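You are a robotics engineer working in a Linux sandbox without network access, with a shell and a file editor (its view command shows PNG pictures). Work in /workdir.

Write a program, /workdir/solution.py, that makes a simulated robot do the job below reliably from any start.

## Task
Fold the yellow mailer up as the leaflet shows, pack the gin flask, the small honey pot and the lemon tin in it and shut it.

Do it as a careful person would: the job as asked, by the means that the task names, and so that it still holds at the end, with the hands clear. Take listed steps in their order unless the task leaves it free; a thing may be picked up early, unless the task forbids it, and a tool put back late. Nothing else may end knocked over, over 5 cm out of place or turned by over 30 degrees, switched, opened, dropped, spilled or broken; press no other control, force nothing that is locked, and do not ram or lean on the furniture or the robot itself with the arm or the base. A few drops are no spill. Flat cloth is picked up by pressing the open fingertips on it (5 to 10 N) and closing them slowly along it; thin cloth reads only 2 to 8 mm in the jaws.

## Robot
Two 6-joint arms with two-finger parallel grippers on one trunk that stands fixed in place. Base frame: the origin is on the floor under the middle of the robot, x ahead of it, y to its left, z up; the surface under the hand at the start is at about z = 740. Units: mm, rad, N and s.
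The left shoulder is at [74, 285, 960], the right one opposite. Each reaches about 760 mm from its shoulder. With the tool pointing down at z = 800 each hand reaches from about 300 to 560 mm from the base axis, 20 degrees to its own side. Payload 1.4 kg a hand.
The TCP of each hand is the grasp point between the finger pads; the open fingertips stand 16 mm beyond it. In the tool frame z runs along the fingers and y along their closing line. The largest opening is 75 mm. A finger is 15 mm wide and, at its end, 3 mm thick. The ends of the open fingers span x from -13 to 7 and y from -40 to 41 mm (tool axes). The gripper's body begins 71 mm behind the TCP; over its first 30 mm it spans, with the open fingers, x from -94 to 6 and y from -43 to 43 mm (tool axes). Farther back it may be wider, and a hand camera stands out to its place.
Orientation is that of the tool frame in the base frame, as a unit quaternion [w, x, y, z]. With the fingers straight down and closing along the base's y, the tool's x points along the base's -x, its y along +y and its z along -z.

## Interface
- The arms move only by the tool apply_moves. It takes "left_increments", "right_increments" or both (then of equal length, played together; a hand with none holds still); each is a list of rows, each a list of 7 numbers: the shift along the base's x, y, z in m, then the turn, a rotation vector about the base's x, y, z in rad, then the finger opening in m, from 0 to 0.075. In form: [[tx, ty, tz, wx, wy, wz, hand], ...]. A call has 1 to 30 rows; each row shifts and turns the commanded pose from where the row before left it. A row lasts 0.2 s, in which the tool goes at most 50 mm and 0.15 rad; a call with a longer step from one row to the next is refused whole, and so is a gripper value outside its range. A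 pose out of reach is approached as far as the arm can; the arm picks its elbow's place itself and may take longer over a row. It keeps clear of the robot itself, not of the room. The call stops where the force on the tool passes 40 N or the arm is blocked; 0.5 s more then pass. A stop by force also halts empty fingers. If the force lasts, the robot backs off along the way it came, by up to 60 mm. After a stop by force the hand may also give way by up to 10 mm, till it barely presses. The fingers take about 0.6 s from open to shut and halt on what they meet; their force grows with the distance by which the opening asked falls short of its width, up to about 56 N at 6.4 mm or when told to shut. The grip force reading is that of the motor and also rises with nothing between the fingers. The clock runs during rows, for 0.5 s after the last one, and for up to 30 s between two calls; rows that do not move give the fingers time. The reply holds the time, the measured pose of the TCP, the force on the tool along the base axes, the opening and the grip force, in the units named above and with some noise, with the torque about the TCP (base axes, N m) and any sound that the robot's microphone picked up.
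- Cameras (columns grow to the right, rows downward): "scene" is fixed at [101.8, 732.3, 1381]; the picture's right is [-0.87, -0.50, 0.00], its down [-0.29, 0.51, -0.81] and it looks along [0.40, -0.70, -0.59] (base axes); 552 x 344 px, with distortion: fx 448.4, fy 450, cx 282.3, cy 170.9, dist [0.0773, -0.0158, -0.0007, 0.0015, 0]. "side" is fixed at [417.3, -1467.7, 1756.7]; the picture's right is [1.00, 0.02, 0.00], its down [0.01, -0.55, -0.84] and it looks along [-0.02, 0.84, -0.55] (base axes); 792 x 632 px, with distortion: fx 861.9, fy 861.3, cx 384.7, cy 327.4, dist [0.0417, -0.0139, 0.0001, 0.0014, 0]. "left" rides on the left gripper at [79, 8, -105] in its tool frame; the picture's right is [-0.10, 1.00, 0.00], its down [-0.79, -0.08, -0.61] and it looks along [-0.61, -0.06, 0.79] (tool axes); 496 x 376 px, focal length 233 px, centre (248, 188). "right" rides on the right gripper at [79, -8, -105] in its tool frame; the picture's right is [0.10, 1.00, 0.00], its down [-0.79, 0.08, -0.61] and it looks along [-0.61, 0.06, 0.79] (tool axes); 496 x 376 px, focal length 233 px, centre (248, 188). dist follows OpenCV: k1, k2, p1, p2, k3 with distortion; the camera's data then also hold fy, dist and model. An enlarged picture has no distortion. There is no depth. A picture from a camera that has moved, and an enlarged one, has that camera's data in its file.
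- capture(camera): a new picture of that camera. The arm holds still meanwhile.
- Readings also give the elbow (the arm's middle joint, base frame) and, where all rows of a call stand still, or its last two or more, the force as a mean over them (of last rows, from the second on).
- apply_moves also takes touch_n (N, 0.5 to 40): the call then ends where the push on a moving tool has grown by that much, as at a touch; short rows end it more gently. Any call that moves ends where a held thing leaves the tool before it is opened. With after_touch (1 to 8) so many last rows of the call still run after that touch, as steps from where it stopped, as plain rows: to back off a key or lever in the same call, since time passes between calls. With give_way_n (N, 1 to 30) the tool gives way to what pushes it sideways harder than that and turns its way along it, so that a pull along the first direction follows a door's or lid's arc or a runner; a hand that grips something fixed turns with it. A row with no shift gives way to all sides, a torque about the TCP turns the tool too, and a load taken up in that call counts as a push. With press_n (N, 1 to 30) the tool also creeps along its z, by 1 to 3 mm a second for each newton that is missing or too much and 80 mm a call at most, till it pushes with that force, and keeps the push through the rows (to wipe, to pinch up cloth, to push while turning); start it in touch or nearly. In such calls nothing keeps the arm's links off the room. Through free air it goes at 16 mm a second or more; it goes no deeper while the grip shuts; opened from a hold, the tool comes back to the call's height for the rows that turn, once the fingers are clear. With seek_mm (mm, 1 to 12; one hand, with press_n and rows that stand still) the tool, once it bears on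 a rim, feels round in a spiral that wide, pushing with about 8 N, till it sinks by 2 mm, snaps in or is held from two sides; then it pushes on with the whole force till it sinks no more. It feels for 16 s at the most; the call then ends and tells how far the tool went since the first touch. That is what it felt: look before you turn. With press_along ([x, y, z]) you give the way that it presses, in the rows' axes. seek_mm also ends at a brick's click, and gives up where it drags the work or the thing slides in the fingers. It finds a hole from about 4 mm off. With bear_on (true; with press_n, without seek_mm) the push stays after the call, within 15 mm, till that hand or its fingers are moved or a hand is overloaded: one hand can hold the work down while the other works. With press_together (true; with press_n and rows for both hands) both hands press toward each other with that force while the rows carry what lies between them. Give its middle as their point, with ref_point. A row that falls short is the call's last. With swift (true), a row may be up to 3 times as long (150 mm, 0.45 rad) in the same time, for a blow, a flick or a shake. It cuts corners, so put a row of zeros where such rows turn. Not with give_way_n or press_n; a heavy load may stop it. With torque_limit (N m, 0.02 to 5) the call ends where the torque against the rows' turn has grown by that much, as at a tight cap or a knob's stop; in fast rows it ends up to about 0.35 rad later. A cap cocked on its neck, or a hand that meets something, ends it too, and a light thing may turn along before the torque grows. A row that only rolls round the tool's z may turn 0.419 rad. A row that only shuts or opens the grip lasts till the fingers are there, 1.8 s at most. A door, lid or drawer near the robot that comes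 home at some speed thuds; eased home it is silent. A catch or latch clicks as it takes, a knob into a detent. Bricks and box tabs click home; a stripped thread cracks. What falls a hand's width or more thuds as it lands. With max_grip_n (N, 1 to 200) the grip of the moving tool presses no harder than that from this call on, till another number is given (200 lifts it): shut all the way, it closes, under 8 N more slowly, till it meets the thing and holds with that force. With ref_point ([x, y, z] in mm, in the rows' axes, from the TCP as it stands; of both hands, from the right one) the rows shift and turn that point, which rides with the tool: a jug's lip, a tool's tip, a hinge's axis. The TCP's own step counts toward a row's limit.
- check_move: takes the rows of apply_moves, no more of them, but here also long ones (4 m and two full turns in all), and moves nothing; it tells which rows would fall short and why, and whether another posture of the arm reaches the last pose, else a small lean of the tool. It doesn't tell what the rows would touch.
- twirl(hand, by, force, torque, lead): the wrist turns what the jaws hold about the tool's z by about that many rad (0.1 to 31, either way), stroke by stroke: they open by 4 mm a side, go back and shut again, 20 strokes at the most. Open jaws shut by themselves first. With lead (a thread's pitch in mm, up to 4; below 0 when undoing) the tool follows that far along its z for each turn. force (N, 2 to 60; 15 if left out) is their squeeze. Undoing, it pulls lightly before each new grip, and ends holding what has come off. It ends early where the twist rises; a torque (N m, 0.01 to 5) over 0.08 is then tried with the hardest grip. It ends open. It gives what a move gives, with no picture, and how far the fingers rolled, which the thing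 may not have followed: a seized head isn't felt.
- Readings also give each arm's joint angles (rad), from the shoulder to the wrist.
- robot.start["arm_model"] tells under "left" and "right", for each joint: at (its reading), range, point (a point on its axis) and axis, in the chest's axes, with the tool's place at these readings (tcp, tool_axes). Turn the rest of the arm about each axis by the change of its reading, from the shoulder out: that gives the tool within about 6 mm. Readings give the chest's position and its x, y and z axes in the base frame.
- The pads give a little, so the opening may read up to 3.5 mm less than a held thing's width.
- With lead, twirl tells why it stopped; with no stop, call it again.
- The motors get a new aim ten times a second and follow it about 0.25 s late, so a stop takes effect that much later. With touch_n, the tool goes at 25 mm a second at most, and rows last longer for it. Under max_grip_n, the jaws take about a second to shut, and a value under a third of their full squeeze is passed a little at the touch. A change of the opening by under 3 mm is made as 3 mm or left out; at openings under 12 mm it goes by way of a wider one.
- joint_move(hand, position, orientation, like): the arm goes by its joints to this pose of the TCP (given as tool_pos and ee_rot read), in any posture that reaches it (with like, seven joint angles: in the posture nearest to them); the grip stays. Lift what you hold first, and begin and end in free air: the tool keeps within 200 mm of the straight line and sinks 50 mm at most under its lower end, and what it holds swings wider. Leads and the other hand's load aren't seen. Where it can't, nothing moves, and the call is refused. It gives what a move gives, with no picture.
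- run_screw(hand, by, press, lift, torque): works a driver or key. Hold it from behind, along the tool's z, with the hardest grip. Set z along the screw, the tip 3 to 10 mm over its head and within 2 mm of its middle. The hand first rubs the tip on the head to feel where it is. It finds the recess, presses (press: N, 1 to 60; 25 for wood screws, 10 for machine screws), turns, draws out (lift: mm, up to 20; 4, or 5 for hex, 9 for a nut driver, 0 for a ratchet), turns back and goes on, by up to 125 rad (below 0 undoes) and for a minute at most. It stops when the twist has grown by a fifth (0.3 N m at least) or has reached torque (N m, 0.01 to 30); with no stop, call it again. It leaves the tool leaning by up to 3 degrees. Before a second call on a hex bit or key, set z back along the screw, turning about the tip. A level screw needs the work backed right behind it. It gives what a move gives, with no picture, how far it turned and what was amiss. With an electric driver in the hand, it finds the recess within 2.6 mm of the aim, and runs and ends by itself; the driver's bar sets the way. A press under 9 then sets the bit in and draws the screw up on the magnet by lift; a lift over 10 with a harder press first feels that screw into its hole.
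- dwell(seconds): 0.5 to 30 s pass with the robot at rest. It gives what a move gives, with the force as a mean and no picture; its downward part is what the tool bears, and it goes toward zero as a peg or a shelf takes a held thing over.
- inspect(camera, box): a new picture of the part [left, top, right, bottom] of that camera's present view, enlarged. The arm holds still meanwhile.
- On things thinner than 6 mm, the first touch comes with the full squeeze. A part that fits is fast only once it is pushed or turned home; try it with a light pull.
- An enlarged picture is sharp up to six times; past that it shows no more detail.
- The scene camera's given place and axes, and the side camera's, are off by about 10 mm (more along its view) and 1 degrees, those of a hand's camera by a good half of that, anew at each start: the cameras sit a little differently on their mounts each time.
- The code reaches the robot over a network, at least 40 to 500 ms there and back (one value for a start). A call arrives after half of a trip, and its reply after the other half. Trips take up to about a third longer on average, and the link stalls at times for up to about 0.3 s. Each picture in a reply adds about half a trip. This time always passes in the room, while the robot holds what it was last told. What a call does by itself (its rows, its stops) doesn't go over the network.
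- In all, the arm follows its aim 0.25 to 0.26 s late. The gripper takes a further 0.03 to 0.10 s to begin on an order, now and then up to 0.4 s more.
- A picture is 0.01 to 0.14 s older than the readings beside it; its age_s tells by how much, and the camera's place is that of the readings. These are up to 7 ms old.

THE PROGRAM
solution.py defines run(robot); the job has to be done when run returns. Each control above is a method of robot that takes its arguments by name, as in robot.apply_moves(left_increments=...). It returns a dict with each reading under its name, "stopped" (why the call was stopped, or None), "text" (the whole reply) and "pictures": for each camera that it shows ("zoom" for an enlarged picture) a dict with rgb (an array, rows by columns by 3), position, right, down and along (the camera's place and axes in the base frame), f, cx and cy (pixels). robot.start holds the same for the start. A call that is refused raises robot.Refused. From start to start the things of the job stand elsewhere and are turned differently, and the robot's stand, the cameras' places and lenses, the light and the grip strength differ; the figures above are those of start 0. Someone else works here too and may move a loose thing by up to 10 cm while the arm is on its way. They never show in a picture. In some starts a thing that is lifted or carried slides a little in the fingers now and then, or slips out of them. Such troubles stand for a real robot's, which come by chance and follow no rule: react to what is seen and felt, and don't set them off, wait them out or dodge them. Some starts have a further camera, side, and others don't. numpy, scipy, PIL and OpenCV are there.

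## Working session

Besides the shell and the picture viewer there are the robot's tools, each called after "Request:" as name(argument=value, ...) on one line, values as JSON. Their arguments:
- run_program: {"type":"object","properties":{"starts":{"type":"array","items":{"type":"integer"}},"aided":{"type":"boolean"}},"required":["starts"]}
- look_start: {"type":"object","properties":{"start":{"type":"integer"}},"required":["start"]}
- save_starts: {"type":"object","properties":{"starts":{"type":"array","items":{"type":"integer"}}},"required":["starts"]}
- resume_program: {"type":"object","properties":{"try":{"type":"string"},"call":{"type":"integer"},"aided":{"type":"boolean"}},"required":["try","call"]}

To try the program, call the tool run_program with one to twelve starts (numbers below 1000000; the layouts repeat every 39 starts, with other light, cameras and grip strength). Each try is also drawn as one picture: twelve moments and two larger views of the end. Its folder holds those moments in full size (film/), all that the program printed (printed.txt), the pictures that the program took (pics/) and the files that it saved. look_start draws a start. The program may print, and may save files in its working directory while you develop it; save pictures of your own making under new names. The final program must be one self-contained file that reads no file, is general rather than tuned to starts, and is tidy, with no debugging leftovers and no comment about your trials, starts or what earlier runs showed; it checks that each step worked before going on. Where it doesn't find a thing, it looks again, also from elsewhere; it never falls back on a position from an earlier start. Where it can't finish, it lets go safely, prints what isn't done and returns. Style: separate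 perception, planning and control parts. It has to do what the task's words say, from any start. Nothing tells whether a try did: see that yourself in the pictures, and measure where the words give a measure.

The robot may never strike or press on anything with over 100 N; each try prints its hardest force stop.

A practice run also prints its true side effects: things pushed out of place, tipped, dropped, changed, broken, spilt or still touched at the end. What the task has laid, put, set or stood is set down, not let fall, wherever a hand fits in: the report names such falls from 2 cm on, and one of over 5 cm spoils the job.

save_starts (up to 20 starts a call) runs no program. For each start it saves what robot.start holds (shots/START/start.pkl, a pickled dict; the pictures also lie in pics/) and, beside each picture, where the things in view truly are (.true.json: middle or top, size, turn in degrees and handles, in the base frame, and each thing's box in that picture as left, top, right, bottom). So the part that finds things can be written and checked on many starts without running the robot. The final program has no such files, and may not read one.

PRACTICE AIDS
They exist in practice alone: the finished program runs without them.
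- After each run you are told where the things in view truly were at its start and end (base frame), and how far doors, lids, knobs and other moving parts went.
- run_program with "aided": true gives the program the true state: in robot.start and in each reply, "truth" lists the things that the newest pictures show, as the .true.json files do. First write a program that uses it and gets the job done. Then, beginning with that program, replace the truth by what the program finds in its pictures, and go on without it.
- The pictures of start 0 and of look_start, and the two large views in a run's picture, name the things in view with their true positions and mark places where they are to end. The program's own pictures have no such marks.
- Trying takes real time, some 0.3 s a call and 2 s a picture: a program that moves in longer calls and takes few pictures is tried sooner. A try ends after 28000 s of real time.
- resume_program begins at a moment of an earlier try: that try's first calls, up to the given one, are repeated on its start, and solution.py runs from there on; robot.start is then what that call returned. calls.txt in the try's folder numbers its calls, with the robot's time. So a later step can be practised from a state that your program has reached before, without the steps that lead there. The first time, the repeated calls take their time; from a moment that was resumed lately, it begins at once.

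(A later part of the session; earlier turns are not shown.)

Request:
run_program(starts=[338,295,306,311,289,277,278,279,280,281,282,292])

```text
start 338: the program ran to its end; ended at 1667 s after 625 calls; force stops 0; side effects: none; picture: runs/172_start338/film.png
truly, at the start (base frame, mm): yellow mailer middle [440.0, -12.0, 741.0], turned -90.0 degrees; gin flask middle [458.0, 438.0, 751.0], turned 159.0 degrees; yellow mailer inside top [444.0, -12.0, 743.0], turned -90.0 degrees; small honey pot middle [481.0, -294.0, 756.0], turned 135.0 degrees; lemon tin middle [652.0, -184.0, 749.0], turned -98.0 degrees; yellow mailer left front ear middle [357.0, 101.0, 741.0], turned to -0.0 degrees (shut 90.0, open 0.0); yellow mailer left outer wall middle [439.0, 110.0, 741.0], turned to -0.0 degrees (shut 90.0, open 0.0); yellow mailer front wall middle [357.0, -13.0, 741.0], turned to -0.0 degrees (shut 90.0, open 0.0); yellow mailer left wall top middle [439.0, 143.0, 741.0], turned to 0.0 degrees (shut 90.0, open 0.0); yellow mailer left inner wall middle [439.0, 175.0, 741.0], turned to 0.0 degrees (shut 90.0, open 0.0); yellow mailer right front ear middle [359.0, -126.0, 741.0], turned to -0.0 degrees (shut 90.0, open 0.0); yellow mailer left back ear middle [521.0, 102.0, 741.0], turned to 0.0 degrees (shut 90.0, open 0.0); yellow mailer right outer wall middle [441.0, -135.0, 741.0], turned to -0.0 degrees (shut 90.0, open 0.0); yellow mailer right wall top middle [441.0, -167.0, 741.0], turned to 0.0 degrees (shut 90.0, open 0.0); yellow mailer right inner wall middle [441.0, -199.0, 741.0], turned to 0.0 degrees (shut 90.0, open 0.0); yellow mailer back wall middle [523.0, -12.0, 741.0], turned to -0.0 degrees (shut 90.0, open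 0.0)
truly, at the end (base frame, mm): yellow mailer middle [410.0, -5.0, 741.0], turned -92.0 degrees; gin flask middle [433.0, -26.0, 754.0], turned -2.0 degrees; yellow mailer inside top [414.0, -5.0, 743.0], turned -92.0 degrees; small honey pot middle [384.0, -40.0, 759.0], turned 117.0 degrees; lemon tin middle [399.0, 41.0, 752.0], turned -116.0 degrees; yellow mailer left wall top middle [414.0, 86.0, 800.0], turned to 80.7 degrees (shut 90.0, open 0.0); yellow mailer right wall top middle [406.0, -95.0, 800.0], turned to 81.3 degrees (shut 90.0, open 0.0); yellow mailer left front ear middle [383.0, 87.0, 769.0], turned to 89.5 degrees (shut 90.0, open 0.0); yellow mailer right front ear middle [376.0, -93.0, 769.0], turned to 89.5 degrees (shut 90.0, open 0.0); yellow mailer left lid wing middle [414.0, 76.0, 776.0], turned to 92.3 degrees (shut 90.0, open 0.0); yellow mailer left outer wall middle [414.0, 89.0, 771.0], turned to 89.6 degrees (shut 90.0, open 0.0); yellow mailer right lid wing middle [408.0, -86.0, 776.0], turned to 92.6 degrees (shut 90.0, open 0.0); yellow mailer left inner wall middle [414.0, 82.0, 772.0], turned to 98.5 degrees (shut 90.0, open 0.0); yellow mailer right outer wall middle [406.0, -98.0, 771.0], turned to 89.6 degrees (shut 90.0, open 0.0); yellow mailer right inner wall middle [407.0, -91.0, 772.0], turned to 98.0 degrees (shut 90.0, open 0.0); yellow mailer right back ear middle [436.0, -96.0, 769.0], turned to 89.5 degrees (shut 90.0, open 0.0)
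truly, parts that move: yellow mailer left front ear turns from 90 (shut) to 0 (open) degrees: -0 at the start, -0 to 172 on the way, 89.5 at the end; yellow mailer left outer wall turns from 90 (shut) to 0 (open) degrees: -0 at the start, -0 to 90.6 on the way, 89.6 at the end; yellow mailer front wall turns from 90 (shut) to 0 (open) degrees: -0 at the start, -0.4 to 92.5 on the way, 89.3 at the end; yellow mailer left wall top turns from 90 (shut) to 0 (open) degrees: 0 at the start, 0 to 98.6 on the way, 80.7 at the end; yellow mailer left inner wall turns from 90 (shut) to 0 (open) degrees: 0 at the start, 0 to 109.7 on the way, 98.5 at the end; yellow mailer right front ear turns from 90 (shut) to 0 (open) degrees: -0 at the start, -0 to 172 on the way, 89.5 at the end; yellow mailer left back ear turns from 90 (shut) to 0 (open) degrees: 0 at the start, 0 to 172 on the way, 89.5 at the end; yellow mailer right outer wall turns from 90 (shut) to 0 (open) degrees: -0 at the start, -0.1 to 90.5 on the way, 89.6 at the end
The mailer is folded, packed and shut.

start 295: the program ran to its end; ended at 1604 s after 662 calls; force stops 0; side effects: none; picture: runs/172_start295/film.png
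truly, at the start (base frame, mm): yellow mailer middle [405.0, 83.0, 741.0], turned -64.0 degrees; gin flask middle [432.0, 406.0, 751.0], turned 91.0 degrees; yellow mailer inside top [409.0, 85.0, 743.0], turned -64.0 degrees; small honey pot middle [593.0, -43.0, 756.0], turned -107.0 degrees; lemon tin middle [363.0, -242.0, 749.0], turned 29.0 degrees; yellow mailer right front ear middle [382.0, -55.0, 741.0], turned to -0.0 degrees (shut 90.0, open 0.0); yellow mailer left front ear middle [282.0, 149.0, 741.0], turned to -0.0 degrees (shut 90.0, open 0.0); yellow mailer left outer wall middle [351.0, 193.0, 741.0], turned to -0.0 degrees (shut 90.0, open 0.0); yellow mailer left wall top middle [337.0, 222.0, 741.0], turned to 0.0 degrees (shut 90.0, open 0.0); yellow mailer left inner wall middle [323.0, 250.0, 741.0], turned to 0.0 degrees (shut 90.0, open 0.0); yellow mailer front wall middle [331.0, 46.0, 741.0], turned to 0.0 degrees (shut 90.0, open 0.0); yellow mailer right outer wall middle [459.0, -27.0, 741.0], turned to -0.0 degrees (shut 90.0, open 0.0); yellow mailer right wall top middle [473.0, -56.0, 741.0], turned to 0.0 degrees (shut 90.0, open 0.0); yellow mailer right inner wall middle [487.0, -85.0, 741.0], turned to 0.0 degrees (shut 90.0, open 0.0); yellow mailer left back ear middle [429.0, 221.0, 741.0], turned to 0.0 degrees (shut 90.0, open 0.0); yellow mailer back wall middle [480.0, 119.0, 741.0], turned to -0.0 degrees (shut 90.0, open 0.0)
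truly, at the end (base frame, mm): yellow mailer middle [410.0, -5.0, 741.0], turned -95.0 degrees; gin flask middle [429.0, -28.0, 754.0], turned -6.0 degrees; small honey pot middle [379.0, -39.0, 759.0], turned -126.0 degrees; lemon tin middle [410.0, 48.0, 752.0], turned -11.0 degrees; yellow mailer left wall top middle [418.0, 84.0, 800.0], turned to 81.4 degrees (shut 90.0, open 0.0); yellow mailer right wall top middle [402.0, -95.0, 800.0], turned to 81.3 degrees (shut 90.0, open 0.0); yellow mailer left front ear middle [388.0, 87.0, 769.0], turned to 89.6 degrees (shut 90.0, open 0.0); yellow mailer left lid wing middle [419.0, 77.0, 776.0], turned to 88.2 degrees (shut 90.0, open 0.0); yellow mailer left outer wall middle [419.0, 88.0, 771.0], turned to 89.6 degrees (shut 90.0, open 0.0); yellow mailer left inner wall middle [418.0, 81.0, 772.0], turned to 98.5 degrees (shut 90.0, open 0.0); yellow mailer right lid wing middle [404.0, -87.0, 776.0], turned to 91.5 degrees (shut 90.0, open 0.0); yellow mailer right outer wall middle [402.0, -99.0, 771.0], turned to 89.6 degrees (shut 90.0, open 0.0); yellow mailer right inner wall middle [403.0, -91.0, 772.0], turned to 97.9 degrees (shut 90.0, open 0.0); yellow mailer left back ear middle [448.0, 82.0, 769.0], turned to 89.5 degrees (shut 90.0, open 0.0); yellow mailer lid middle [411.0, -5.0, 797.0], turned to 91.5 degrees (shut 90.0, open 0.0); yellow mailer front wall middle [356.0, -1.0, 770.0], turned to 89.3 degrees (shut 90.0, open 0.0)
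truly, parts that move: yellow mailer right front ear turns from 90 (shut) to 0 (open) degrees: -0 at the start, -0 to 172 on the way, 89.5 at the end; yellow mailer left front ear turns from 90 (shut) to 0 (open) degrees: -0 at the start, -0 to 172 on the way, 89.6 at the end; yellow mailer left outer wall turns from 90 (shut) to 0 (open) degrees: -0 at the start, -0 to 90.5 on the way, 89.6 at the end; yellow mailer left wall top turns from 90 (shut) to 0 (open) degrees: 0 at the start, 0 to 98.8 on the way, 81.4 at the end; yellow mailer left inner wall turns from 90 (shut) to 0 (open) degrees: 0 at the start, 0 to 112.2 on the way, 98.5 at the end; yellow mailer front wall turns from 90 (shut) to 0 (open) degrees: 0 at the start, 0 to 92.6 on the way, 89.3 at the end; yellow mailer right outer wall turns from 90 (shut) to 0 (open) degrees: -0 at the start, -0 to 90.5 on the way, 89.6 at the end; yellow mailer right wall top turns from 90 (shut) to 0 (open) degrees: 0 at the start, 0 to 99.1 on the way, 81.3 at the end
The mailer is folded, packed and shut.

start 306: the program ran to its end; ended at 1945 s after 711 calls; force stops 1, the hardest at 40 N; side effects: none; picture: runs/172_start306/film.png
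truly, at the start (base frame, mm): yellow mailer middle [462.0, -87.0, 741.0], turned 148.0 degrees; gin flask middle [257.0, 235.0, 751.0], turned 114.0 degrees; yellow mailer inside top [460.0, -90.0, 743.0], turned 148.0 degrees; small honey pot middle [286.0, -316.0, 756.0], turned 137.0 degrees; lemon tin middle [291.0, -419.0, 749.0], turned 38.0 degrees; yellow mailer tuck flap middle [333.0, -291.0, 741.0], turned to -0.0 degrees (shut 90.0, open 0.0); yellow mailer right inner wall middle [304.0, 13.0, 741.0], turned to 0.0 degrees (shut 90.0, open 0.0); yellow mailer right wall top middle [331.0, -4.0, 741.0], turned to 0.0 degrees (shut 90.0, open 0.0); yellow mailer lid middle [375.0, -226.0, 741.0], turned to -0.0 degrees (shut 90.0, open 0.0); yellow mailer right outer wall middle [359.0, -21.0, 741.0], turned to -0.0 degrees (shut 90.0, open 0.0); yellow mailer left lid wing middle [462.0, -281.0, 741.0], turned to 0.0 degrees (shut 90.0, open 0.0); yellow mailer right back ear middle [323.0, -95.0, 741.0], turned to 0.0 degrees (shut 90.0, open 0.0); yellow mailer right front ear middle [410.0, 43.0, 741.0], turned to -0.0 degrees (shut 90.0, open 0.0); yellow mailer right lid wing middle [287.0, -171.0, 741.0], turned to 0.0 degrees (shut 90.0, open 0.0); yellow mailer back wall middle [418.0, -157.0, 741.0], turned to -0.0 degrees (shut 90.0, open 0.0); yellow mailer left back ear middle [515.0, -216.0, 741.0], turned to 0.0 degrees (shut 90.0, open 0.0)
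truly, at the end (base frame, mm): yellow mailer middle [408.0, 8.0, 741.0], turned -88.0 degrees; gin flask middle [431.0, -4.0, 754.0], turned 2.0 degrees; small honey pot middle [381.0, -30.0, 759.0], turned 93.0 degrees; lemon tin middle [392.0, 57.0, 752.0], turned 22.0 degrees; yellow mailer left wall top middle [405.0, 98.0, 800.0], turned to 83.8 degrees (shut 90.0, open 0.0); yellow mailer right wall top middle [411.0, -82.0, 800.0], turned to 80.9 degrees (shut 90.0, open 0.0); yellow mailer left front ear middle [374.0, 97.0, 769.0], turned to 89.5 degrees (shut 90.0, open 0.0); yellow mailer left lid wing middle [406.0, 89.0, 776.0], turned to 93.1 degrees (shut 90.0, open 0.0); yellow mailer left outer wall middle [405.0, 101.0, 771.0], turned to 89.5 degrees (shut 90.0, open 0.0); yellow mailer right lid wing middle [411.0, -74.0, 776.0], turned to 90.9 degrees (shut 90.0, open 0.0); yellow mailer right outer wall middle [411.0, -86.0, 771.0], turned to 89.6 degrees (shut 90.0, open 0.0); yellow mailer left inner wall middle [405.0, 94.0, 772.0], turned to 95.5 degrees (shut 90.0, open 0.0); yellow mailer right inner wall middle [410.0, -78.0, 772.0], turned to 98.3 degrees (shut 90.0, open 0.0); yellow mailer left back ear middle [435.0, 99.0, 769.0], turned to 89.5 degrees (shut 90.0, open 0.0); yellow mailer right back ear middle [440.0, -81.0, 769.0], turned to 89.5 degrees (shut 90.0, open 0.0); yellow mailer lid middle [408.0, 8.0, 797.0], turned to 91.4 degrees (shut 90.0, open 0.0)
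truly, parts that move: yellow mailer tuck flap turns from 90 (shut) to 0 (open) degrees: -0 at the start, -0 to 118 on the way, 88.1 at the end; yellow mailer right inner wall turns from 90 (shut) to 0 (open) degrees: 0 at the start, 0 to 109.3 on the way, 98.3 at the end; yellow mailer right wall top turns from 90 (shut) to 0 (open) degrees: 0 at the start, 0 to 98.9 on the way, 80.9 at the end; yellow mailer lid turns from 90 (shut) to 0 (open) degrees: -0 at the start, -1.3 to 91.4 on the way, 91.4 at the end; yellow mailer right outer wall turns from 90 (shut) to 0 (open) degrees: -0 at the start, -0 to 90.5 on the way, 89.6 at the end; yellow mailer left lid wing turns from 90 (shut) to 0 (open) degrees: 0 at the start, 0 to 172 on the way, 93.1 at the end; yellow mailer right back ear turns from 90 (shut) to 0 (open) degrees: 0 at the start, 0 to 172 on the way, 89.5 at the end; yellow mailer right front ear turns from 90 (shut) to 0 (open) degrees: -0 at the start, -0 to 172 on the way, 89.5 at the end
The mailer is folded, packed and shut.

start 311: the program ran to its end; ended at 1605 s after 714 calls; force stops 0; side effects: none; picture: runs/172_start311/film.png
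truly, at the start (base frame, mm): yellow mailer middle [339.0, 33.0, 741.0], turned -86.0 degrees; gin flask middle [399.0, 345.0, 751.0], turned 65.0 degrees; yellow mailer inside top [343.0, 34.0, 743.0], turned -86.0 degrees; small honey pot middle [262.0, -262.0, 756.0], turned -39.0 degrees; lemon tin middle [561.0, -165.0, 749.0], turned 61.0 degrees; yellow mailer left wall top middle [328.0, 188.0, 741.0], turned to 0.0 degrees (shut 90.0, open 0.0); yellow mailer left outer wall middle [331.0, 156.0, 741.0], turned to -0.0 degrees (shut 90.0, open 0.0); yellow mailer right wall top middle [350.0, -121.0, 741.0], turned to 0.0 degrees (shut 90.0, open 0.0); yellow mailer right inner wall middle [353.0, -153.0, 741.0], turned to 0.0 degrees (shut 90.0, open 0.0); yellow mailer right outer wall middle [348.0, -89.0, 741.0], turned to -0.0 degrees (shut 90.0, open 0.0); yellow mailer left inner wall middle [326.0, 220.0, 741.0], turned to 0.0 degrees (shut 90.0, open 0.0); yellow mailer right front ear middle [266.0, -86.0, 741.0], turned to -0.0 degrees (shut 90.0, open 0.0); yellow mailer left back ear middle [413.0, 152.0, 741.0], turned to 0.0 degrees (shut 90.0, open 0.0); yellow mailer left front ear middle [250.0, 141.0, 741.0], turned to -0.0 degrees (shut 90.0, open 0.0); yellow mailer right back ear middle [429.0, -74.0, 741.0], turned to 0.0 degrees (shut 90.0, open 0.0); yellow mailer left lid wing middle [497.0, 148.0, 741.0], turned to 0.0 degrees (shut 90.0, open 0.0)
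truly, at the end (base frame, mm): yellow mailer middle [405.0, 17.0, 741.0], turned -89.0 degrees; gin flask middle [429.0, 2.0, 754.0], turned 0.0 degrees; yellow mailer inside top [409.0, 17.0, 743.0], turned -89.0 degrees; small honey pot middle [381.0, -22.0, 759.0], turned -116.0 degrees; lemon tin middle [387.0, 72.0, 752.0], turned 43.0 degrees; yellow mailer right wall top middle [406.0, -73.0, 800.0], turned to 81.6 degrees (shut 90.0, open 0.0); yellow mailer left wall top middle [404.0, 107.0, 800.0], turned to 82.9 degrees (shut 90.0, open 0.0); yellow mailer left front ear middle [373.0, 107.0, 769.0], turned to 89.5 degrees (shut 90.0, open 0.0); yellow mailer right front ear middle [375.0, -73.0, 769.0], turned to 89.5 degrees (shut 90.0, open 0.0); yellow mailer right lid wing middle [407.0, -64.0, 776.0], turned to 92.2 degrees (shut 90.0, open 0.0); yellow mailer left lid wing middle [405.0, 99.0, 776.0], turned to 89.4 degrees (shut 90.0, open 0.0); yellow mailer right outer wall middle [406.0, -76.0, 771.0], turned to 89.6 degrees (shut 90.0, open 0.0); yellow mailer left outer wall middle [404.0, 111.0, 771.0], turned to 89.6 degrees (shut 90.0, open 0.0); yellow mailer right inner wall middle [406.0, -69.0, 772.0], turned to 97.6 degrees (shut 90.0, open 0.0); yellow mailer left inner wall middle [404.0, 103.0, 772.0], turned to 96.3 degrees (shut 90.0, open 0.0); yellow mailer right back ear middle [436.0, -73.0, 769.0], turned to 89.5 degrees (shut 90.0, open 0.0)
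truly, parts that move: yellow mailer left wall top turns from 90 (shut) to 0 (open) degrees: 0 at the start, 0 to 99.2 on the way, 82.9 at the end; yellow mailer left outer wall turns from 90 (shut) to 0 (open) degrees: -0 at the start, -0 to 90.5 on the way, 89.6 at the end; yellow mailer right wall top turns from 90 (shut) to 0 (open) degrees: 0 at the start, 0 to 99.5 on the way, 81.6 at the end; yellow mailer right inner wall turns from 90 (shut) to 0 (open) degrees: 0 at the start, 0 to 107.5 on the way, 97.6 at the end; yellow mailer right outer wall turns from 90 (shut) to 0 (open) degrees: -0 at the start, -0.1 to 90.5 on the way, 89.6 at the end; yellow mailer left inner wall turns from 90 (shut) to 0 (open) degrees: 0 at the start, 0 to 100.2 on the way, 96.3 at the end; yellow mailer right front ear turns from 90 (shut) to 0 (open) degrees: -0 at the start, -0 to 172 on the way, 89.5 at the end; yellow mailer left back ear turns from 90 (shut) to 0 (open) degrees: 0 at the start, 0 to 172 on the way, 89.5 at the end
The mailer is folded, packed and shut.

start 289: the program ran to its end; ended at 1452 s after 659 calls; force stops 0; side effects: none; picture: runs/172_start289/film.png
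truly, at the start (base frame, mm): yellow mailer middle [415.0, -78.0, 741.0], turned -64.0 degrees; gin flask middle [402.0, 212.0, 751.0], turned 113.0 degrees; yellow mailer inside top [418.0, -76.0, 743.0], turned -64.0 degrees; small honey pot middle [392.0, -304.0, 756.0], turned 156.0 degrees; lemon tin middle [302.0, -422.0, 749.0], turned -156.0 degrees; yellow mailer left inner wall middle [333.0, 89.0, 741.0], turned to 0.0 degrees (shut 90.0, open 0.0); yellow mailer left front ear middle [292.0, -12.0, 741.0], turned to -0.0 degrees (shut 90.0, open 0.0); yellow mailer left wall top middle [347.0, 61.0, 741.0], turned to 0.0 degrees (shut 90.0, open 0.0); yellow mailer left outer wall middle [361.0, 32.0, 741.0], turned to -0.0 degrees (shut 90.0, open 0.0); yellow mailer left back ear middle [438.0, 60.0, 741.0], turned to 0.0 degrees (shut 90.0, open 0.0); yellow mailer front wall middle [340.0, -115.0, 741.0], turned to 0.0 degrees (shut 90.0, open 0.0); yellow mailer right front ear middle [391.0, -216.0, 741.0], turned to -0.0 degrees (shut 90.0, open 0.0); yellow mailer back wall middle [489.0, -42.0, 741.0], turned to -0.0 degrees (shut 90.0, open 0.0); yellow mailer right outer wall middle [469.0, -188.0, 741.0], turned to -0.0 degrees (shut 90.0, open 0.0); yellow mailer right wall top middle [483.0, -217.0, 741.0], turned to 0.0 degrees (shut 90.0, open 0.0); yellow mailer left lid wing middle [518.0, 87.0, 741.0], turned to 0.0 degrees (shut 90.0, open 0.0)
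truly, at the end (base frame, mm): yellow mailer middle [412.0, -6.0, 741.0], turned -91.0 degrees; gin flask middle [435.0, -19.0, 754.0], turned -1.0 degrees; yellow mailer inside top [416.0, -6.0, 743.0], turned -91.0 degrees; small honey pot middle [386.0, -39.0, 759.0], turned 139.0 degrees; lemon tin middle [399.0, 43.0, 752.0], turned -171.0 degrees; yellow mailer right wall top middle [410.0, -96.0, 800.0], turned to 80.4 degrees (shut 90.0, open 0.0); yellow mailer left wall top middle [414.0, 85.0, 800.0], turned to 81.7 degrees (shut 90.0, open 0.0); yellow mailer right front ear middle [379.0, -95.0, 769.0], turned to 89.5 degrees (shut 90.0, open 0.0); yellow mailer left front ear middle [383.0, 85.0, 769.0], turned to 89.5 degrees (shut 90.0, open 0.0); yellow mailer right lid wing middle [411.0, -87.0, 776.0], turned to 91.1 degrees (shut 90.0, open 0.0); yellow mailer right outer wall middle [410.0, -99.0, 771.0], turned to 89.6 degrees (shut 90.0, open 0.0); yellow mailer right inner wall middle [410.0, -92.0, 772.0], turned to 98.8 degrees (shut 90.0, open 0.0); yellow mailer left lid wing middle [415.0, 75.0, 776.0], turned to 93.1 degrees (shut 90.0, open 0.0); yellow mailer left outer wall middle [414.0, 88.0, 771.0], turned to 89.6 degrees (shut 90.0, open 0.0); yellow mailer left inner wall middle [414.0, 81.0, 772.0], turned to 97.5 degrees (shut 90.0, open 0.0); yellow mailer left back ear middle [444.0, 84.0, 769.0], turned to 89.5 degrees (shut 90.0, open 0.0)
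truly, parts that move: yellow mailer left inner wall turns from 90 (shut) to 0 (open) degrees: 0 at the start, 0 to 103.7 on the way, 97.5 at the end; yellow mailer left front ear turns from 90 (shut) to 0 (open) degrees: -0 at the start, -0 to 172 on the way, 89.5 at the end; yellow mailer left wall top turns from 90 (shut) to 0 (open) degrees: 0 at the start, 0 to 98.5 on the way, 81.7 at the end; yellow mailer left outer wall turns from 90 (shut) to 0 (open) degrees: -0 at the start, -0 to 90.6 on the way, 89.6 at the end; yellow mailer left back ear turns from 90 (shut) to 0 (open) degrees: 0 at the start, 0 to 172 on the way, 89.5 at the end; yellow mailer front wall turns from 90 (shut) to 0 (open) degrees: 0 at the start, -0.3 to 92.6 on the way, 89.2 at the end; yellow mailer right front ear turns from 90 (shut) to 0 (open) degrees: -0 at the start, -0 to 172 on the way, 89.5 at the end; yellow mailer back wall turns from 90 (shut) to 0 (open) degrees: -0 at the start, -0 to 91.3 on the way, 91.2 at the end
The mailer is folded, packed and shut.

start 277: the program ran to its end; ended at 1775 s after 769 calls; force stops 2, the hardest at 40 N; side effects: none; picture: runs/172_start277/film.png
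truly, at the start (base frame, mm): yellow mailer middle [461.0, -142.0, 741.0], turned -77.0 degrees; gin flask middle [354.0, 108.0, 751.0], turned -19.0 degrees; yellow mailer inside top [465.0, -141.0, 743.0], turned -77.0 degrees; small honey pot middle [589.0, -407.0, 756.0], turned 69.0 degrees; lemon tin middle [344.0, -404.0, 749.0], turned -134.0 degrees; yellow mailer left front ear middle [355.0, -50.0, 741.0], turned to -0.0 degrees (shut 90.0, open 0.0); yellow mailer right front ear middle [407.0, -271.0, 741.0], turned to -0.0 degrees (shut 90.0, open 0.0); yellow mailer front wall middle [380.0, -161.0, 741.0], turned to 0.0 degrees (shut 90.0, open 0.0); yellow mailer left inner wall middle [418.0, 40.0, 741.0], turned to 0.0 degrees (shut 90.0, open 0.0); yellow mailer left wall top middle [425.0, 9.0, 741.0], turned to 0.0 degrees (shut 90.0, open 0.0); yellow mailer left outer wall middle [432.0, -22.0, 741.0], turned to -0.0 degrees (shut 90.0, open 0.0); yellow mailer right outer wall middle [489.0, -261.0, 741.0], turned to -0.0 degrees (shut 90.0, open 0.0); yellow mailer right wall top middle [496.0, -292.0, 741.0], turned to 0.0 degrees (shut 90.0, open 0.0); yellow mailer right inner wall middle [504.0, -323.0, 741.0], turned to 0.0 degrees (shut 90.0, open 0.0); yellow mailer left back ear middle [514.0, -12.0, 741.0], turned to 0.0 degrees (shut 90.0, open 0.0); yellow mailer right back ear middle [566.0, -233.0, 741.0], turned to 0.0 degrees (shut 90.0, open 0.0)
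truly, at the end (base frame, mm): yellow mailer middle [402.0, 1.0, 741.0], turned -120.0 degrees; gin flask middle [420.0, -16.0, 754.0], turned 153.0 degrees; yellow mailer inside top [405.0, -1.0, 743.0], turned -120.0 degrees; small honey pot middle [364.0, -18.0, 759.0], turned 24.0 degrees; lemon tin middle [341.0, -399.0, 749.0], turned -138.0 degrees; yellow mailer right lid wing middle [398.0, -116.0, 853.0], turned to 0.0 degrees (shut 90.0, open 0.0); yellow mailer tuck flap middle [450.0, -27.0, 930.0], turned to -0.0 degrees (shut 90.0, open 0.0); yellow mailer right wall top middle [357.0, -78.0, 800.0], turned to 81.2 degrees (shut 90.0, open 0.0); yellow mailer lid middle [449.0, -26.0, 852.0], turned to 0.0 degrees (shut 90.0, open 0.0); yellow mailer right outer wall middle [355.0, -81.0, 771.0], turned to 89.6 degrees (shut 90.0, open 0.0); yellow mailer right back ear middle [383.0, -93.0, 769.0], turned to 89.5 degrees (shut 90.0, open 0.0); yellow mailer right inner wall middle [359.0, -74.0, 772.0], turned to 98.0 degrees (shut 90.0, open 0.0); yellow mailer left wall top middle [446.0, 79.0, 800.0], turned to 81.0 degrees (shut 90.0, open 0.0); yellow mailer left lid wing middle [501.0, 63.0, 853.0], turned to -1.2 degrees (shut 90.0, open 0.0); yellow mailer left front ear middle [419.0, 94.0, 769.0], turned to 89.5 degrees (shut 90.0, open 0.0); yellow mailer front wall middle [354.0, 28.0, 770.0], turned to 89.4 degrees (shut 90.0, open 0.0)
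truly, parts that move: yellow mailer left front ear turns from 90 (shut) to 0 (open) degrees: -0 at the start, -0 to 172 on the way, 89.5 at the end; yellow mailer right front ear turns from 90 (shut) to 0 (open) degrees: -0 at the start, -0 to 172 on the way, 89.5 at the end; yellow mailer front wall turns from 90 (shut) to 0 (open) degrees: 0 at the start, -0.1 to 92.5 on the way, 89.4 at the end; yellow mailer left inner wall turns from 90 (shut) to 0 (open) degrees: 0 at the start, 0 to 110.6 on the way, 98.2 at the end; yellow mailer left wall top turns from 90 (shut) to 0 (open) degrees: 0 at the start, 0 to 98.7 on the way, 81 at the end; yellow mailer left outer wall turns from 90 (shut) to 0 (open) degrees: -0 at the start, -0.1 to 90.5 on the way, 89.6 at the end; yellow mailer right outer wall turns from 90 (shut) to 0 (open) degrees: -0 at the start, -0 to 90.5 on the way, 89.6 at the end; yellow mailer right wall top turns from 90 (shut) to 0 (open) degrees: 0 at the start, 0 to 99.2 on the way, 81.2 at the end
Setback while trying to pack the flask: the fingers missed the flask.
Setback while trying to pack the flask: the left hand cannot reach.
Setback while trying to pack the tin: the tin does not get down to the floor of the mailer.
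Setback while trying to pack the tin: the tin does not get down to the floor of the mailer.
Setback while trying to pack the tin: the tin does not get down to the floor of the mailer.
Setback while trying to pack the tin: the tin does not get down to the floor of the mailer.
Setback while trying to pack the tin: the tin does not get down to the floor of the mailer.
Setback while trying to pack the tin: the tin does not get down to the floor of the mailer.
Setback while trying to pack the tin: the tin does not get down to the floor of the mailer.
Setback while trying to pack the tin: the tin does not get down to the floor of the mailer.
Not done: packing the tin, shutting the lid.

start 278: the program ran to its end; ended at 1640 s after 722 calls; force stops 0; side effects: none; picture: runs/172_start278/film.png
truly, at the start (base frame, mm): yellow mailer middle [391.0, -113.0, 741.0], turned -73.0 degrees; gin flask middle [308.0, 240.0, 751.0], turned 102.0 degrees; yellow mailer inside top [395.0, -111.0, 743.0], turned -73.0 degrees; small honey pot middle [253.0, -370.0, 756.0], turned -145.0 degrees; lemon tin middle [322.0, -481.0, 749.0], turned 105.0 degrees; yellow mailer left front ear middle [281.0, -27.0, 741.0], turned to -0.0 degrees (shut 90.0, open 0.0); yellow mailer left wall top middle [347.0, 36.0, 741.0], turned to 0.0 degrees (shut 90.0, open 0.0); yellow mailer left inner wall middle [338.0, 66.0, 741.0], turned to 0.0 degrees (shut 90.0, open 0.0); yellow mailer left outer wall middle [356.0, 5.0, 741.0], turned to -0.0 degrees (shut 90.0, open 0.0); yellow mailer left back ear middle [437.0, 20.0, 741.0], turned to 0.0 degrees (shut 90.0, open 0.0); yellow mailer front wall middle [312.0, -136.0, 741.0], turned to 0.0 degrees (shut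 90.0, open 0.0); yellow mailer right front ear middle [345.0, -245.0, 741.0], turned to -0.0 degrees (shut 90.0, open 0.0); yellow mailer back wall middle [471.0, -89.0, 741.0], turned to -0.0 degrees (shut 90.0, open 0.0); yellow mailer left lid wing middle [520.0, 33.0, 741.0], turned to 0.0 degrees (shut 90.0, open 0.0); yellow mailer right inner wall middle [444.0, -291.0, 741.0], turned to 0.0 degrees (shut 90.0, open 0.0); yellow mailer right wall top middle [435.0, -261.0, 741.0], turned to 0.0 degrees (shut 90.0, open 0.0)
truly, at the end (base frame, mm): yellow mailer middle [417.0, -14.0, 741.0], turned -95.0 degrees; gin flask middle [439.0, -34.0, 754.0], turned -5.0 degrees; yellow mailer inside top [421.0, -14.0, 743.0], turned -95.0 degrees; small honey pot middle [387.0, -45.0, 759.0], turned 167.0 degrees; lemon tin middle [409.0, 35.0, 752.0], turned 88.0 degrees; yellow mailer right wall top middle [409.0, -103.0, 800.0], turned to 81.6 degrees (shut 90.0, open 0.0); yellow mailer left wall top middle [424.0, 76.0, 800.0], turned to 82.2 degrees (shut 90.0, open 0.0); yellow mailer right front ear middle [379.0, -101.0, 769.0], turned to 89.5 degrees (shut 90.0, open 0.0); yellow mailer left front ear middle [393.0, 79.0, 769.0], turned to 89.5 degrees (shut 90.0, open 0.0); yellow mailer right lid wing middle [411.0, -94.0, 776.0], turned to 92.5 degrees (shut 90.0, open 0.0); yellow mailer right outer wall middle [409.0, -107.0, 771.0], turned to 89.6 degrees (shut 90.0, open 0.0); yellow mailer right inner wall middle [410.0, -100.0, 772.0], turned to 97.6 degrees (shut 90.0, open 0.0); yellow mailer left lid wing middle [424.0, 67.0, 776.0], turned to 91.9 degrees (shut 90.0, open 0.0); yellow mailer left outer wall middle [424.0, 80.0, 771.0],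 turned to 89.6 degrees (shut 90.0, open 0.0); yellow mailer left inner wall middle [424.0, 73.0, 772.0], turned to 97.0 degrees (shut 90.0, open 0.0); yellow mailer right back ear middle [439.0, -106.0, 769.0], turned to 89.5 degrees (shut 90.0, open 0.0)
truly, parts that move: yellow mailer left front ear turns from 90 (shut) to 0 (open) degrees: -0 at the start, -0 to 172 on the way, 89.5 at the end; yellow mailer left wall top turns from 90 (shut) to 0 (open) degrees: 0 at the start, 0 to 98.2 on the way, 82.2 at the end; yellow mailer left inner wall turns from 90 (shut) to 0 (open) degrees: 0 at the start, 0 to 108.1 on the way, 97 at the end; yellow mailer left outer wall turns from 90 (shut) to 0 (open) degrees: -0 at the start, -0 to 90.5 on the way, 89.6 at the end; yellow mailer left back ear turns from 90 (shut) to 0 (open) degrees: 0 at the start, 0 to 172 on the way, 89.5 at the end; yellow mailer front wall turns from 90 (shut) to 0 (open) degrees: 0 at the start, -0.4 to 92.5 on the way, 89.2 at the end; yellow mailer right front ear turns from 90 (shut) to 0 (open) degrees: -0 at the start, -0 to 172 on the way, 89.5 at the end; yellow mailer back wall turns from 90 (shut) to 0 (open) degrees: -0 at the start, -0.1 to 91.3 on the way, 91.2 at the end
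The mailer is folded, packed and shut.

start 279: the program ran to its end; ended at 1575 s after 675 calls; force stops 0; side effects: none; picture: runs/172_start279/film.png
truly, at the start (base frame, mm): yellow mailer middle [270.0, -53.0, 741.0], turned -105.0 degrees; gin flask middle [254.0, 336.0, 751.0], turned 137.0 degrees; yellow mailer inside top [274.0, -54.0, 743.0], turned -105.0 degrees; small honey pot middle [241.0, -408.0, 756.0], turned -35.0 degrees; lemon tin middle [372.0, -299.0, 749.0], turned -60.0 degrees; yellow mailer left outer wall middle [301.0, 65.0, 741.0], turned to -0.0 degrees (shut 90.0, open 0.0); yellow mailer left front ear middle [220.0, 78.0, 741.0], turned to -0.0 degrees (shut 90.0, open 0.0); yellow mailer left wall top middle [310.0, 97.0, 741.0], turned to 0.0 degrees (shut 90.0, open 0.0); yellow mailer front wall middle [190.0, -32.0, 741.0], turned to 0.0 degrees (shut 90.0, open 0.0); yellow mailer left back ear middle [378.0, 36.0, 741.0], turned to 0.0 degrees (shut 90.0, open 0.0); yellow mailer left inner wall middle [318.0, 127.0, 741.0], turned to 0.0 degrees (shut 90.0, open 0.0); yellow mailer back wall middle [350.0, -74.0, 741.0], turned to -0.0 degrees (shut 90.0, open 0.0); yellow mailer right back ear middle [319.0, -184.0, 741.0], turned to 0.0 degrees (shut 90.0, open 0.0); yellow mailer right inner wall middle [221.0, -233.0, 741.0], turned to 0.0 degrees (shut 90.0, open 0.0); yellow mailer right wall top middle [230.0, -202.0, 741.0], turned to 0.0 degrees (shut 90.0, open 0.0); yellow mailer right outer wall middle [238.0, -171.0, 741.0], turned to -0.0 degrees (shut 90.0, open 0.0)
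truly, at the end (base frame, mm): yellow mailer middle [415.0, 1.0, 741.0], turned -92.0 degrees; gin flask middle [438.0, -12.0, 754.0], turned -2.0 degrees; small honey pot middle [389.0, -35.0, 759.0], turned -76.0 degrees; lemon tin middle [404.0, 49.0, 752.0], turned -77.0 degrees; yellow mailer right wall top middle [412.0, -89.0, 800.0], turned to 80.6 degrees (shut 90.0, open 0.0); yellow mailer left wall top middle [419.0, 92.0, 800.0], turned to 82.2 degrees (shut 90.0, open 0.0); yellow mailer left front ear middle [388.0, 92.0, 769.0], turned to 89.5 degrees (shut 90.0, open 0.0); yellow mailer right front ear middle [382.0, -88.0, 769.0], turned to 89.5 degrees (shut 90.0, open 0.0); yellow mailer right lid wing middle [413.0, -80.0, 776.0], turned to 92.1 degrees (shut 90.0, open 0.0); yellow mailer right outer wall middle [412.0, -92.0, 771.0], turned to 89.6 degrees (shut 90.0, open 0.0); yellow mailer left lid wing middle [419.0, 82.0, 776.0], turned to 92.7 degrees (shut 90.0, open 0.0); yellow mailer left outer wall middle [419.0, 95.0, 771.0], turned to 89.6 degrees (shut 90.0, open 0.0); yellow mailer right inner wall middle [413.0, -85.0, 772.0], turned to 98.6 degrees (shut 90.0, open 0.0); yellow mailer left inner wall middle [418.0, 88.0, 772.0], turned to 97.1 degrees (shut 90.0, open 0.0); yellow mailer right back ear middle [442.0, -90.0, 769.0], turned to 89.5 degrees (shut 90.0, open 0.0); yellow mailer left back ear middle [448.0, 90.0, 769.0], turned to 89.5 degrees (shut 90.0, open 0.0)
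truly, parts that move: yellow mailer left outer wall turns from 90 (shut) to 0 (open) degrees: -0 at the start, -0 to 90.5 on the way, 89.6 at the end; yellow mailer left front ear turns from 90 (shut) to 0 (open) degrees: -0 at the start, -0 to 172 on the way, 89.5 at the end; yellow mailer left wall top turns from 90 (shut) to 0 (open) degrees: 0 at the start, 0 to 99 on the way, 82.2 at the end; yellow mailer front wall turns from 90 (shut) to 0 (open) degrees: 0 at the start, 0 to 92.5 on the way, 89.2 at the end; yellow mailer left back ear turns from 90 (shut) to 0 (open) degrees: 0 at the start, 0 to 172 on the way, 89.5 at the end; yellow mailer left inner wall turns from 90 (shut) to 0 (open) degrees: 0 at the start, -1.3 to 99.4 on the way, 97.1 at the end; yellow mailer back wall turns from 90 (shut) to 0 (open) degrees: -0 at the start, -0.2 to 91.3 on the way, 91.3 at the end; yellow mailer right back ear turns from 90 (shut) to 0 (open) degrees: 0 at the start, 0 to 172 on the way, 89.5 at the end
The mailer is folded, packed and shut.

start 280: the program ran to its end; ended at 1724 s after 716 calls; force stops 0; side effects: none; picture: runs/172_start280/film.png
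truly, at the start (base frame, mm): yellow mailer middle [519.0, -76.0, 741.0], turned 147.0 degrees; gin flask middle [466.0, 217.0, 751.0], turned -43.0 degrees; yellow mailer inside top [517.0, -80.0, 743.0], turned 147.0 degrees; small honey pot middle [628.0, -288.0, 756.0], turned 13.0 degrees; lemon tin middle [511.0, -379.0, 749.0], turned 145.0 degrees; yellow mailer right inner wall middle [363.0, 26.0, 741.0], turned to 0.0 degrees (shut 90.0, open 0.0); yellow mailer right wall top middle [389.0, 8.0, 741.0], turned to 0.0 degrees (shut 90.0, open 0.0); yellow mailer right outer wall middle [416.0, -9.0, 741.0], turned to -0.0 degrees (shut 90.0, open 0.0); yellow mailer right front ear middle [468.0, 54.0, 741.0], turned to -0.0 degrees (shut 90.0, open 0.0); yellow mailer right back ear middle [379.0, -83.0, 741.0], turned to 0.0 degrees (shut 90.0, open 0.0); yellow mailer right lid wing middle [342.0, -158.0, 741.0], turned to 0.0 degrees (shut 90.0, open 0.0); absinthe glass middle [365.0, -825.0, 786.0], turned -90.0 degrees; yellow mailer front wall middle [564.0, -7.0, 741.0], turned to 0.0 degrees (shut 90.0, open 0.0); yellow mailer back wall middle [473.0, -146.0, 741.0], turned to -0.0 degrees (shut 90.0, open 0.0); yellow mailer lid middle [429.0, -214.0, 741.0], turned to -0.0 degrees (shut 90.0, open 0.0); yellow mailer tuck flap middle [386.0, -279.0, 741.0], turned to -0.0 degrees (shut 90.0, open 0.0)
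truly, at the end (base frame, mm): yellow mailer middle [407.0, 13.0, 741.0], turned -90.0 degrees; gin flask middle [429.0, 29.0, 754.0], turned 179.0 degrees; yellow mailer inside top [411.0, 13.0, 743.0], turned -90.0 degrees; small honey pot middle [381.0, 50.0, 759.0], turned -3.0 degrees; lemon tin middle [394.0, -37.0, 752.0], turned 127.0 degrees; yellow mailer left wall top middle [407.0, 104.0, 800.0], turned to 83.5 degrees (shut 90.0, open 0.0); yellow mailer right wall top middle [406.0, -77.0, 800.0], turned to 82.4 degrees (shut 90.0, open 0.0); yellow mailer left front ear middle [376.0, 104.0, 769.0], turned to 89.5 degrees (shut 90.0, open 0.0); yellow mailer right front ear middle [376.0, -77.0, 769.0], turned to 89.5 degrees (shut 90.0, open 0.0); yellow mailer left lid wing middle [408.0, 94.0, 776.0], turned to 93.8 degrees (shut 90.0, open 0.0); yellow mailer left outer wall middle [407.0, 107.0, 771.0], turned to 89.6 degrees (shut 90.0, open 0.0); yellow mailer right lid wing middle [407.0, -68.0, 776.0], turned to 91.6 degrees (shut 90.0, open 0.0); yellow mailer left inner wall middle [407.0, 100.0, 772.0], turned to 95.7 degrees (shut 90.0, open 0.0); yellow mailer right outer wall middle [406.0, -80.0, 771.0], turned to 89.6 degrees (shut 90.0, open 0.0); yellow mailer right inner wall middle [406.0, -73.0, 772.0], turned to 96.8 degrees (shut 90.0, open 0.0); yellow mailer left back ear middle [437.0, 103.0, 769.0], turned to 89.5 degrees (shut 90.0, open 0.0)
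truly, parts that move: yellow mailer right inner wall turns from 90 (shut) to 0 (open) degrees: 0 at the start, 0 to 110.4 on the way, 96.8 at the end; yellow mailer right wall top turns from 90 (shut) to 0 (open) degrees: 0 at the start, 0 to 99 on the way, 82.4 at the end; yellow mailer right outer wall turns from 90 (shut) to 0 (open) degrees: -0 at the start, -0 to 90.5 on the way, 89.6 at the end; yellow mailer right front ear turns from 90 (shut) to 0 (open) degrees: -0 at the start, -0 to 172 on the way, 89.5 at the end; yellow mailer right back ear turns from 90 (shut) to 0 (open) degrees: 0 at the start, 0 to 172 on the way, 89.5 at the end; yellow mailer right lid wing turns from 90 (shut) to 0 (open) degrees: 0 at the start, 0 to 172 on the way, 91.6 at the end; yellow mailer front wall turns from 90 (shut) to 0 (open) degrees: 0 at the start, -0.1 to 92.5 on the way, 89.2 at the end; yellow mailer back wall turns from 90 (shut) to 0 (open) degrees: -0 at the start, -0.2 to 91.3 on the way, 91.2 at the end
Setback while trying to crease the ears and flaps: the flask is not where it was.
The mailer is folded, packed and shut.

start 281: the program ran to its end; ended at 1402 s after 631 calls; force stops 0; side effects: none; picture: runs/172_start281/film.png
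truly, at the start (base frame, mm): yellow mailer middle [417.0, -54.0, 741.0], turned -100.0 degrees; gin flask middle [462.0, 353.0, 751.0], turned -76.0 degrees; yellow mailer inside top [421.0, -54.0, 743.0], turned -100.0 degrees; small honey pot middle [307.0, -256.0, 756.0], turned -70.0 degrees; lemon tin middle [510.0, -301.0, 749.0], turned 97.0 degrees; yellow mailer right front ear middle [318.0, -152.0, 741.0], turned to -0.0 degrees (shut 90.0, open 0.0); yellow mailer right outer wall middle [397.0, -174.0, 741.0], turned to -0.0 degrees (shut 90.0, open 0.0); yellow mailer right wall top middle [391.0, -206.0, 741.0], turned to 0.0 degrees (shut 90.0, open 0.0); yellow mailer front wall middle [336.0, -40.0, 741.0], turned to 0.0 degrees (shut 90.0, open 0.0); yellow mailer right inner wall middle [386.0, -238.0, 741.0], turned to 0.0 degrees (shut 90.0, open 0.0); yellow mailer left front ear middle [356.0, 72.0, 741.0], turned to -0.0 degrees (shut 90.0, open 0.0); yellow mailer right back ear middle [479.0, -179.0, 741.0], turned to 0.0 degrees (shut 90.0, open 0.0); yellow mailer left outer wall middle [438.0, 67.0, 741.0], turned to -0.0 degrees (shut 90.0, open 0.0); yellow mailer left wall top middle [443.0, 99.0, 741.0], turned to 0.0 degrees (shut 90.0, open 0.0); yellow mailer back wall middle [499.0, -68.0, 741.0], turned to -0.0 degrees (shut 90.0, open 0.0); yellow mailer left inner wall middle [449.0, 130.0, 741.0], turned to 0.0 degrees (shut 90.0, open 0.0)
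truly, at the end (base frame, mm): yellow mailer middle [408.0, -6.0, 741.0], turned -92.0 degrees; gin flask middle [432.0, 5.0, 754.0], turned 177.0 degrees; yellow mailer inside top [412.0, -6.0, 743.0], turned -92.0 degrees; small honey pot middle [385.0, 31.0, 759.0], turned -87.0 degrees; lemon tin middle [393.0, -52.0, 752.0], turned 80.0 degrees; yellow mailer left wall top middle [411.0, 84.0, 800.0], turned to 81.2 degrees (shut 90.0, open 0.0); yellow mailer right wall top middle [404.0, -96.0, 800.0], turned to 79.4 degrees (shut 90.0, open 0.0); yellow mailer left front ear middle [381.0, 85.0, 769.0], turned to 89.5 degrees (shut 90.0, open 0.0); yellow mailer right front ear middle [374.0, -95.0, 769.0], turned to 89.5 degrees (shut 90.0, open 0.0); yellow mailer left lid wing middle [412.0, 75.0, 776.0], turned to 92.6 degrees (shut 90.0, open 0.0); yellow mailer left outer wall middle [411.0, 87.0, 771.0], turned to 89.6 degrees (shut 90.0, open 0.0); yellow mailer right lid wing middle [405.0, -88.0, 776.0], turned to 91.3 degrees (shut 90.0, open 0.0); yellow mailer right outer wall middle [404.0, -100.0, 771.0], turned to 89.6 degrees (shut 90.0, open 0.0); yellow mailer left inner wall middle [411.0, 80.0, 772.0], turned to 98.0 degrees (shut 90.0, open 0.0); yellow mailer right inner wall middle [404.0, -92.0, 772.0], turned to 99.8 degrees (shut 90.0, open 0.0); yellow mailer right back ear middle [434.0, -97.0, 769.0], turned to 89.5 degrees (shut 90.0, open 0.0)
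truly, parts that move: yellow mailer right front ear turns from 90 (shut) to 0 (open) degrees: -0 at the start, -0 to 172 on the way, 89.5 at the end; yellow mailer right outer wall turns from 90 (shut) to 0 (open) degrees: -0 at the start, -0.1 to 90.5 on the way, 89.6 at the end; yellow mailer right wall top turns from 90 (shut) to 0 (open) degrees: 0 at the start, 0 to 90.7 on the way, 79.4 at the end; yellow mailer front wall turns from 90 (shut) to 0 (open) degrees: 0 at the start, 0 to 92.5 on the way, 89.3 at the end; yellow mailer right inner wall turns from 90 (shut) to 0 (open) degrees: 0 at the start, 0 to 112.6 on the way, 99.8 at the end; yellow mailer left front ear turns from 90 (shut) to 0 (open) degrees: -0 at the start, -0 to 172 on the way, 89.5 at the end; yellow mailer right back ear turns from 90 (shut) to 0 (open) degrees: 0 at the start, 0 to 172 on the way, 89.5 at the end; yellow mailer left outer wall turns from 90 (shut) to 0 (open) degrees: -0 at the start, -0 to 90.6 on the way, 89.6 at the end
The mailer is folded, packed and shut.

start 282: the program ran to its end; ended at 1426 s after 628 calls; force stops 0; side effects: none; picture: runs/172_start282/film.png
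truly, at the start (base frame, mm): yellow mailer middle [410.0, 96.0, 741.0], turned -109.0 degrees; gin flask middle [415.0, 417.0, 751.0], turned 67.0 degrees; yellow mailer inside top [414.0, 95.0, 743.0], turned -109.0 degrees; small honey pot middle [317.0, -305.0, 756.0], turned -50.0 degrees; lemon tin middle [332.0, -223.0, 749.0], turned 72.0 degrees; yellow mailer right inner wall middle [349.0, -80.0, 741.0], turned to 0.0 degrees (shut 90.0, open 0.0); yellow mailer right wall top middle [359.0, -50.0, 741.0], turned to 0.0 degrees (shut 90.0, open 0.0); yellow mailer right outer wall middle [370.0, -20.0, 741.0], turned to -0.0 degrees (shut 90.0, open 0.0); yellow mailer right front ear middle [296.0, 15.0, 741.0], turned to -0.0 degrees (shut 90.0, open 0.0); yellow mailer front wall middle [332.0, 123.0, 741.0], turned to 0.0 degrees (shut 90.0, open 0.0); yellow mailer right back ear middle [450.0, -38.0, 741.0], turned to 0.0 degrees (shut 90.0, open 0.0); yellow mailer left front ear middle [370.0, 230.0, 741.0], turned to -0.0 degrees (shut 90.0, open 0.0); yellow mailer left outer wall middle [450.0, 212.0, 741.0], turned to -0.0 degrees (shut 90.0, open 0.0); yellow mailer right lid wing middle [532.0, -55.0, 741.0], turned to 0.0 degrees (shut 90.0, open 0.0); yellow mailer left wall top middle [461.0, 242.0, 741.0], turned to 0.0 degrees (shut 90.0, open 0.0); yellow mailer back wall middle [489.0, 69.0, 741.0], turned to -0.0 degrees (shut 90.0, open 0.0)
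truly, at the end (base frame, mm): yellow mailer middle [409.0, 0.0, 741.0], turned -90.0 degrees; gin flask middle [432.0, -16.0, 754.0], turned -1.0 degrees; yellow mailer inside top [413.0, 0.0, 743.0], turned -90.0 degrees; small honey pot middle [382.0, -34.0, 759.0], turned -97.0 degrees; lemon tin middle [400.0, 52.0, 752.0], turned 55.0 degrees; yellow mailer right wall top middle [408.0, -90.0, 800.0], turned to 80.9 degrees (shut 90.0, open 0.0); yellow mailer left wall top middle [410.0, 90.0, 800.0], turned to 81.0 degrees (shut 90.0, open 0.0); yellow mailer right front ear middle [378.0, -90.0, 769.0], turned to 89.5 degrees (shut 90.0, open 0.0); yellow mailer left front ear middle [379.0, 90.0, 769.0], turned to 89.5 degrees (shut 90.0, open 0.0); yellow mailer right lid wing middle [409.0, -81.0, 776.0], turned to 92.2 degrees (shut 90.0, open 0.0); yellow mailer right outer wall middle [408.0, -94.0, 771.0], turned to 89.6 degrees (shut 90.0, open 0.0); yellow mailer right inner wall middle [408.0, -86.0, 772.0], turned to 98.3 degrees (shut 90.0, open 0.0); yellow mailer left lid wing middle [410.0, 81.0, 776.0], turned to 92.6 degrees (shut 90.0, open 0.0); yellow mailer left outer wall middle [410.0, 93.0, 771.0], turned to 89.6 degrees (shut 90.0, open 0.0); yellow mailer left inner wall middle [410.0, 86.0, 772.0], turned to 98.2 degrees (shut 90.0, open 0.0); yellow mailer right back ear middle [438.0, -90.0, 769.0], turned to 89.5 degrees (shut 90.0, open 0.0)
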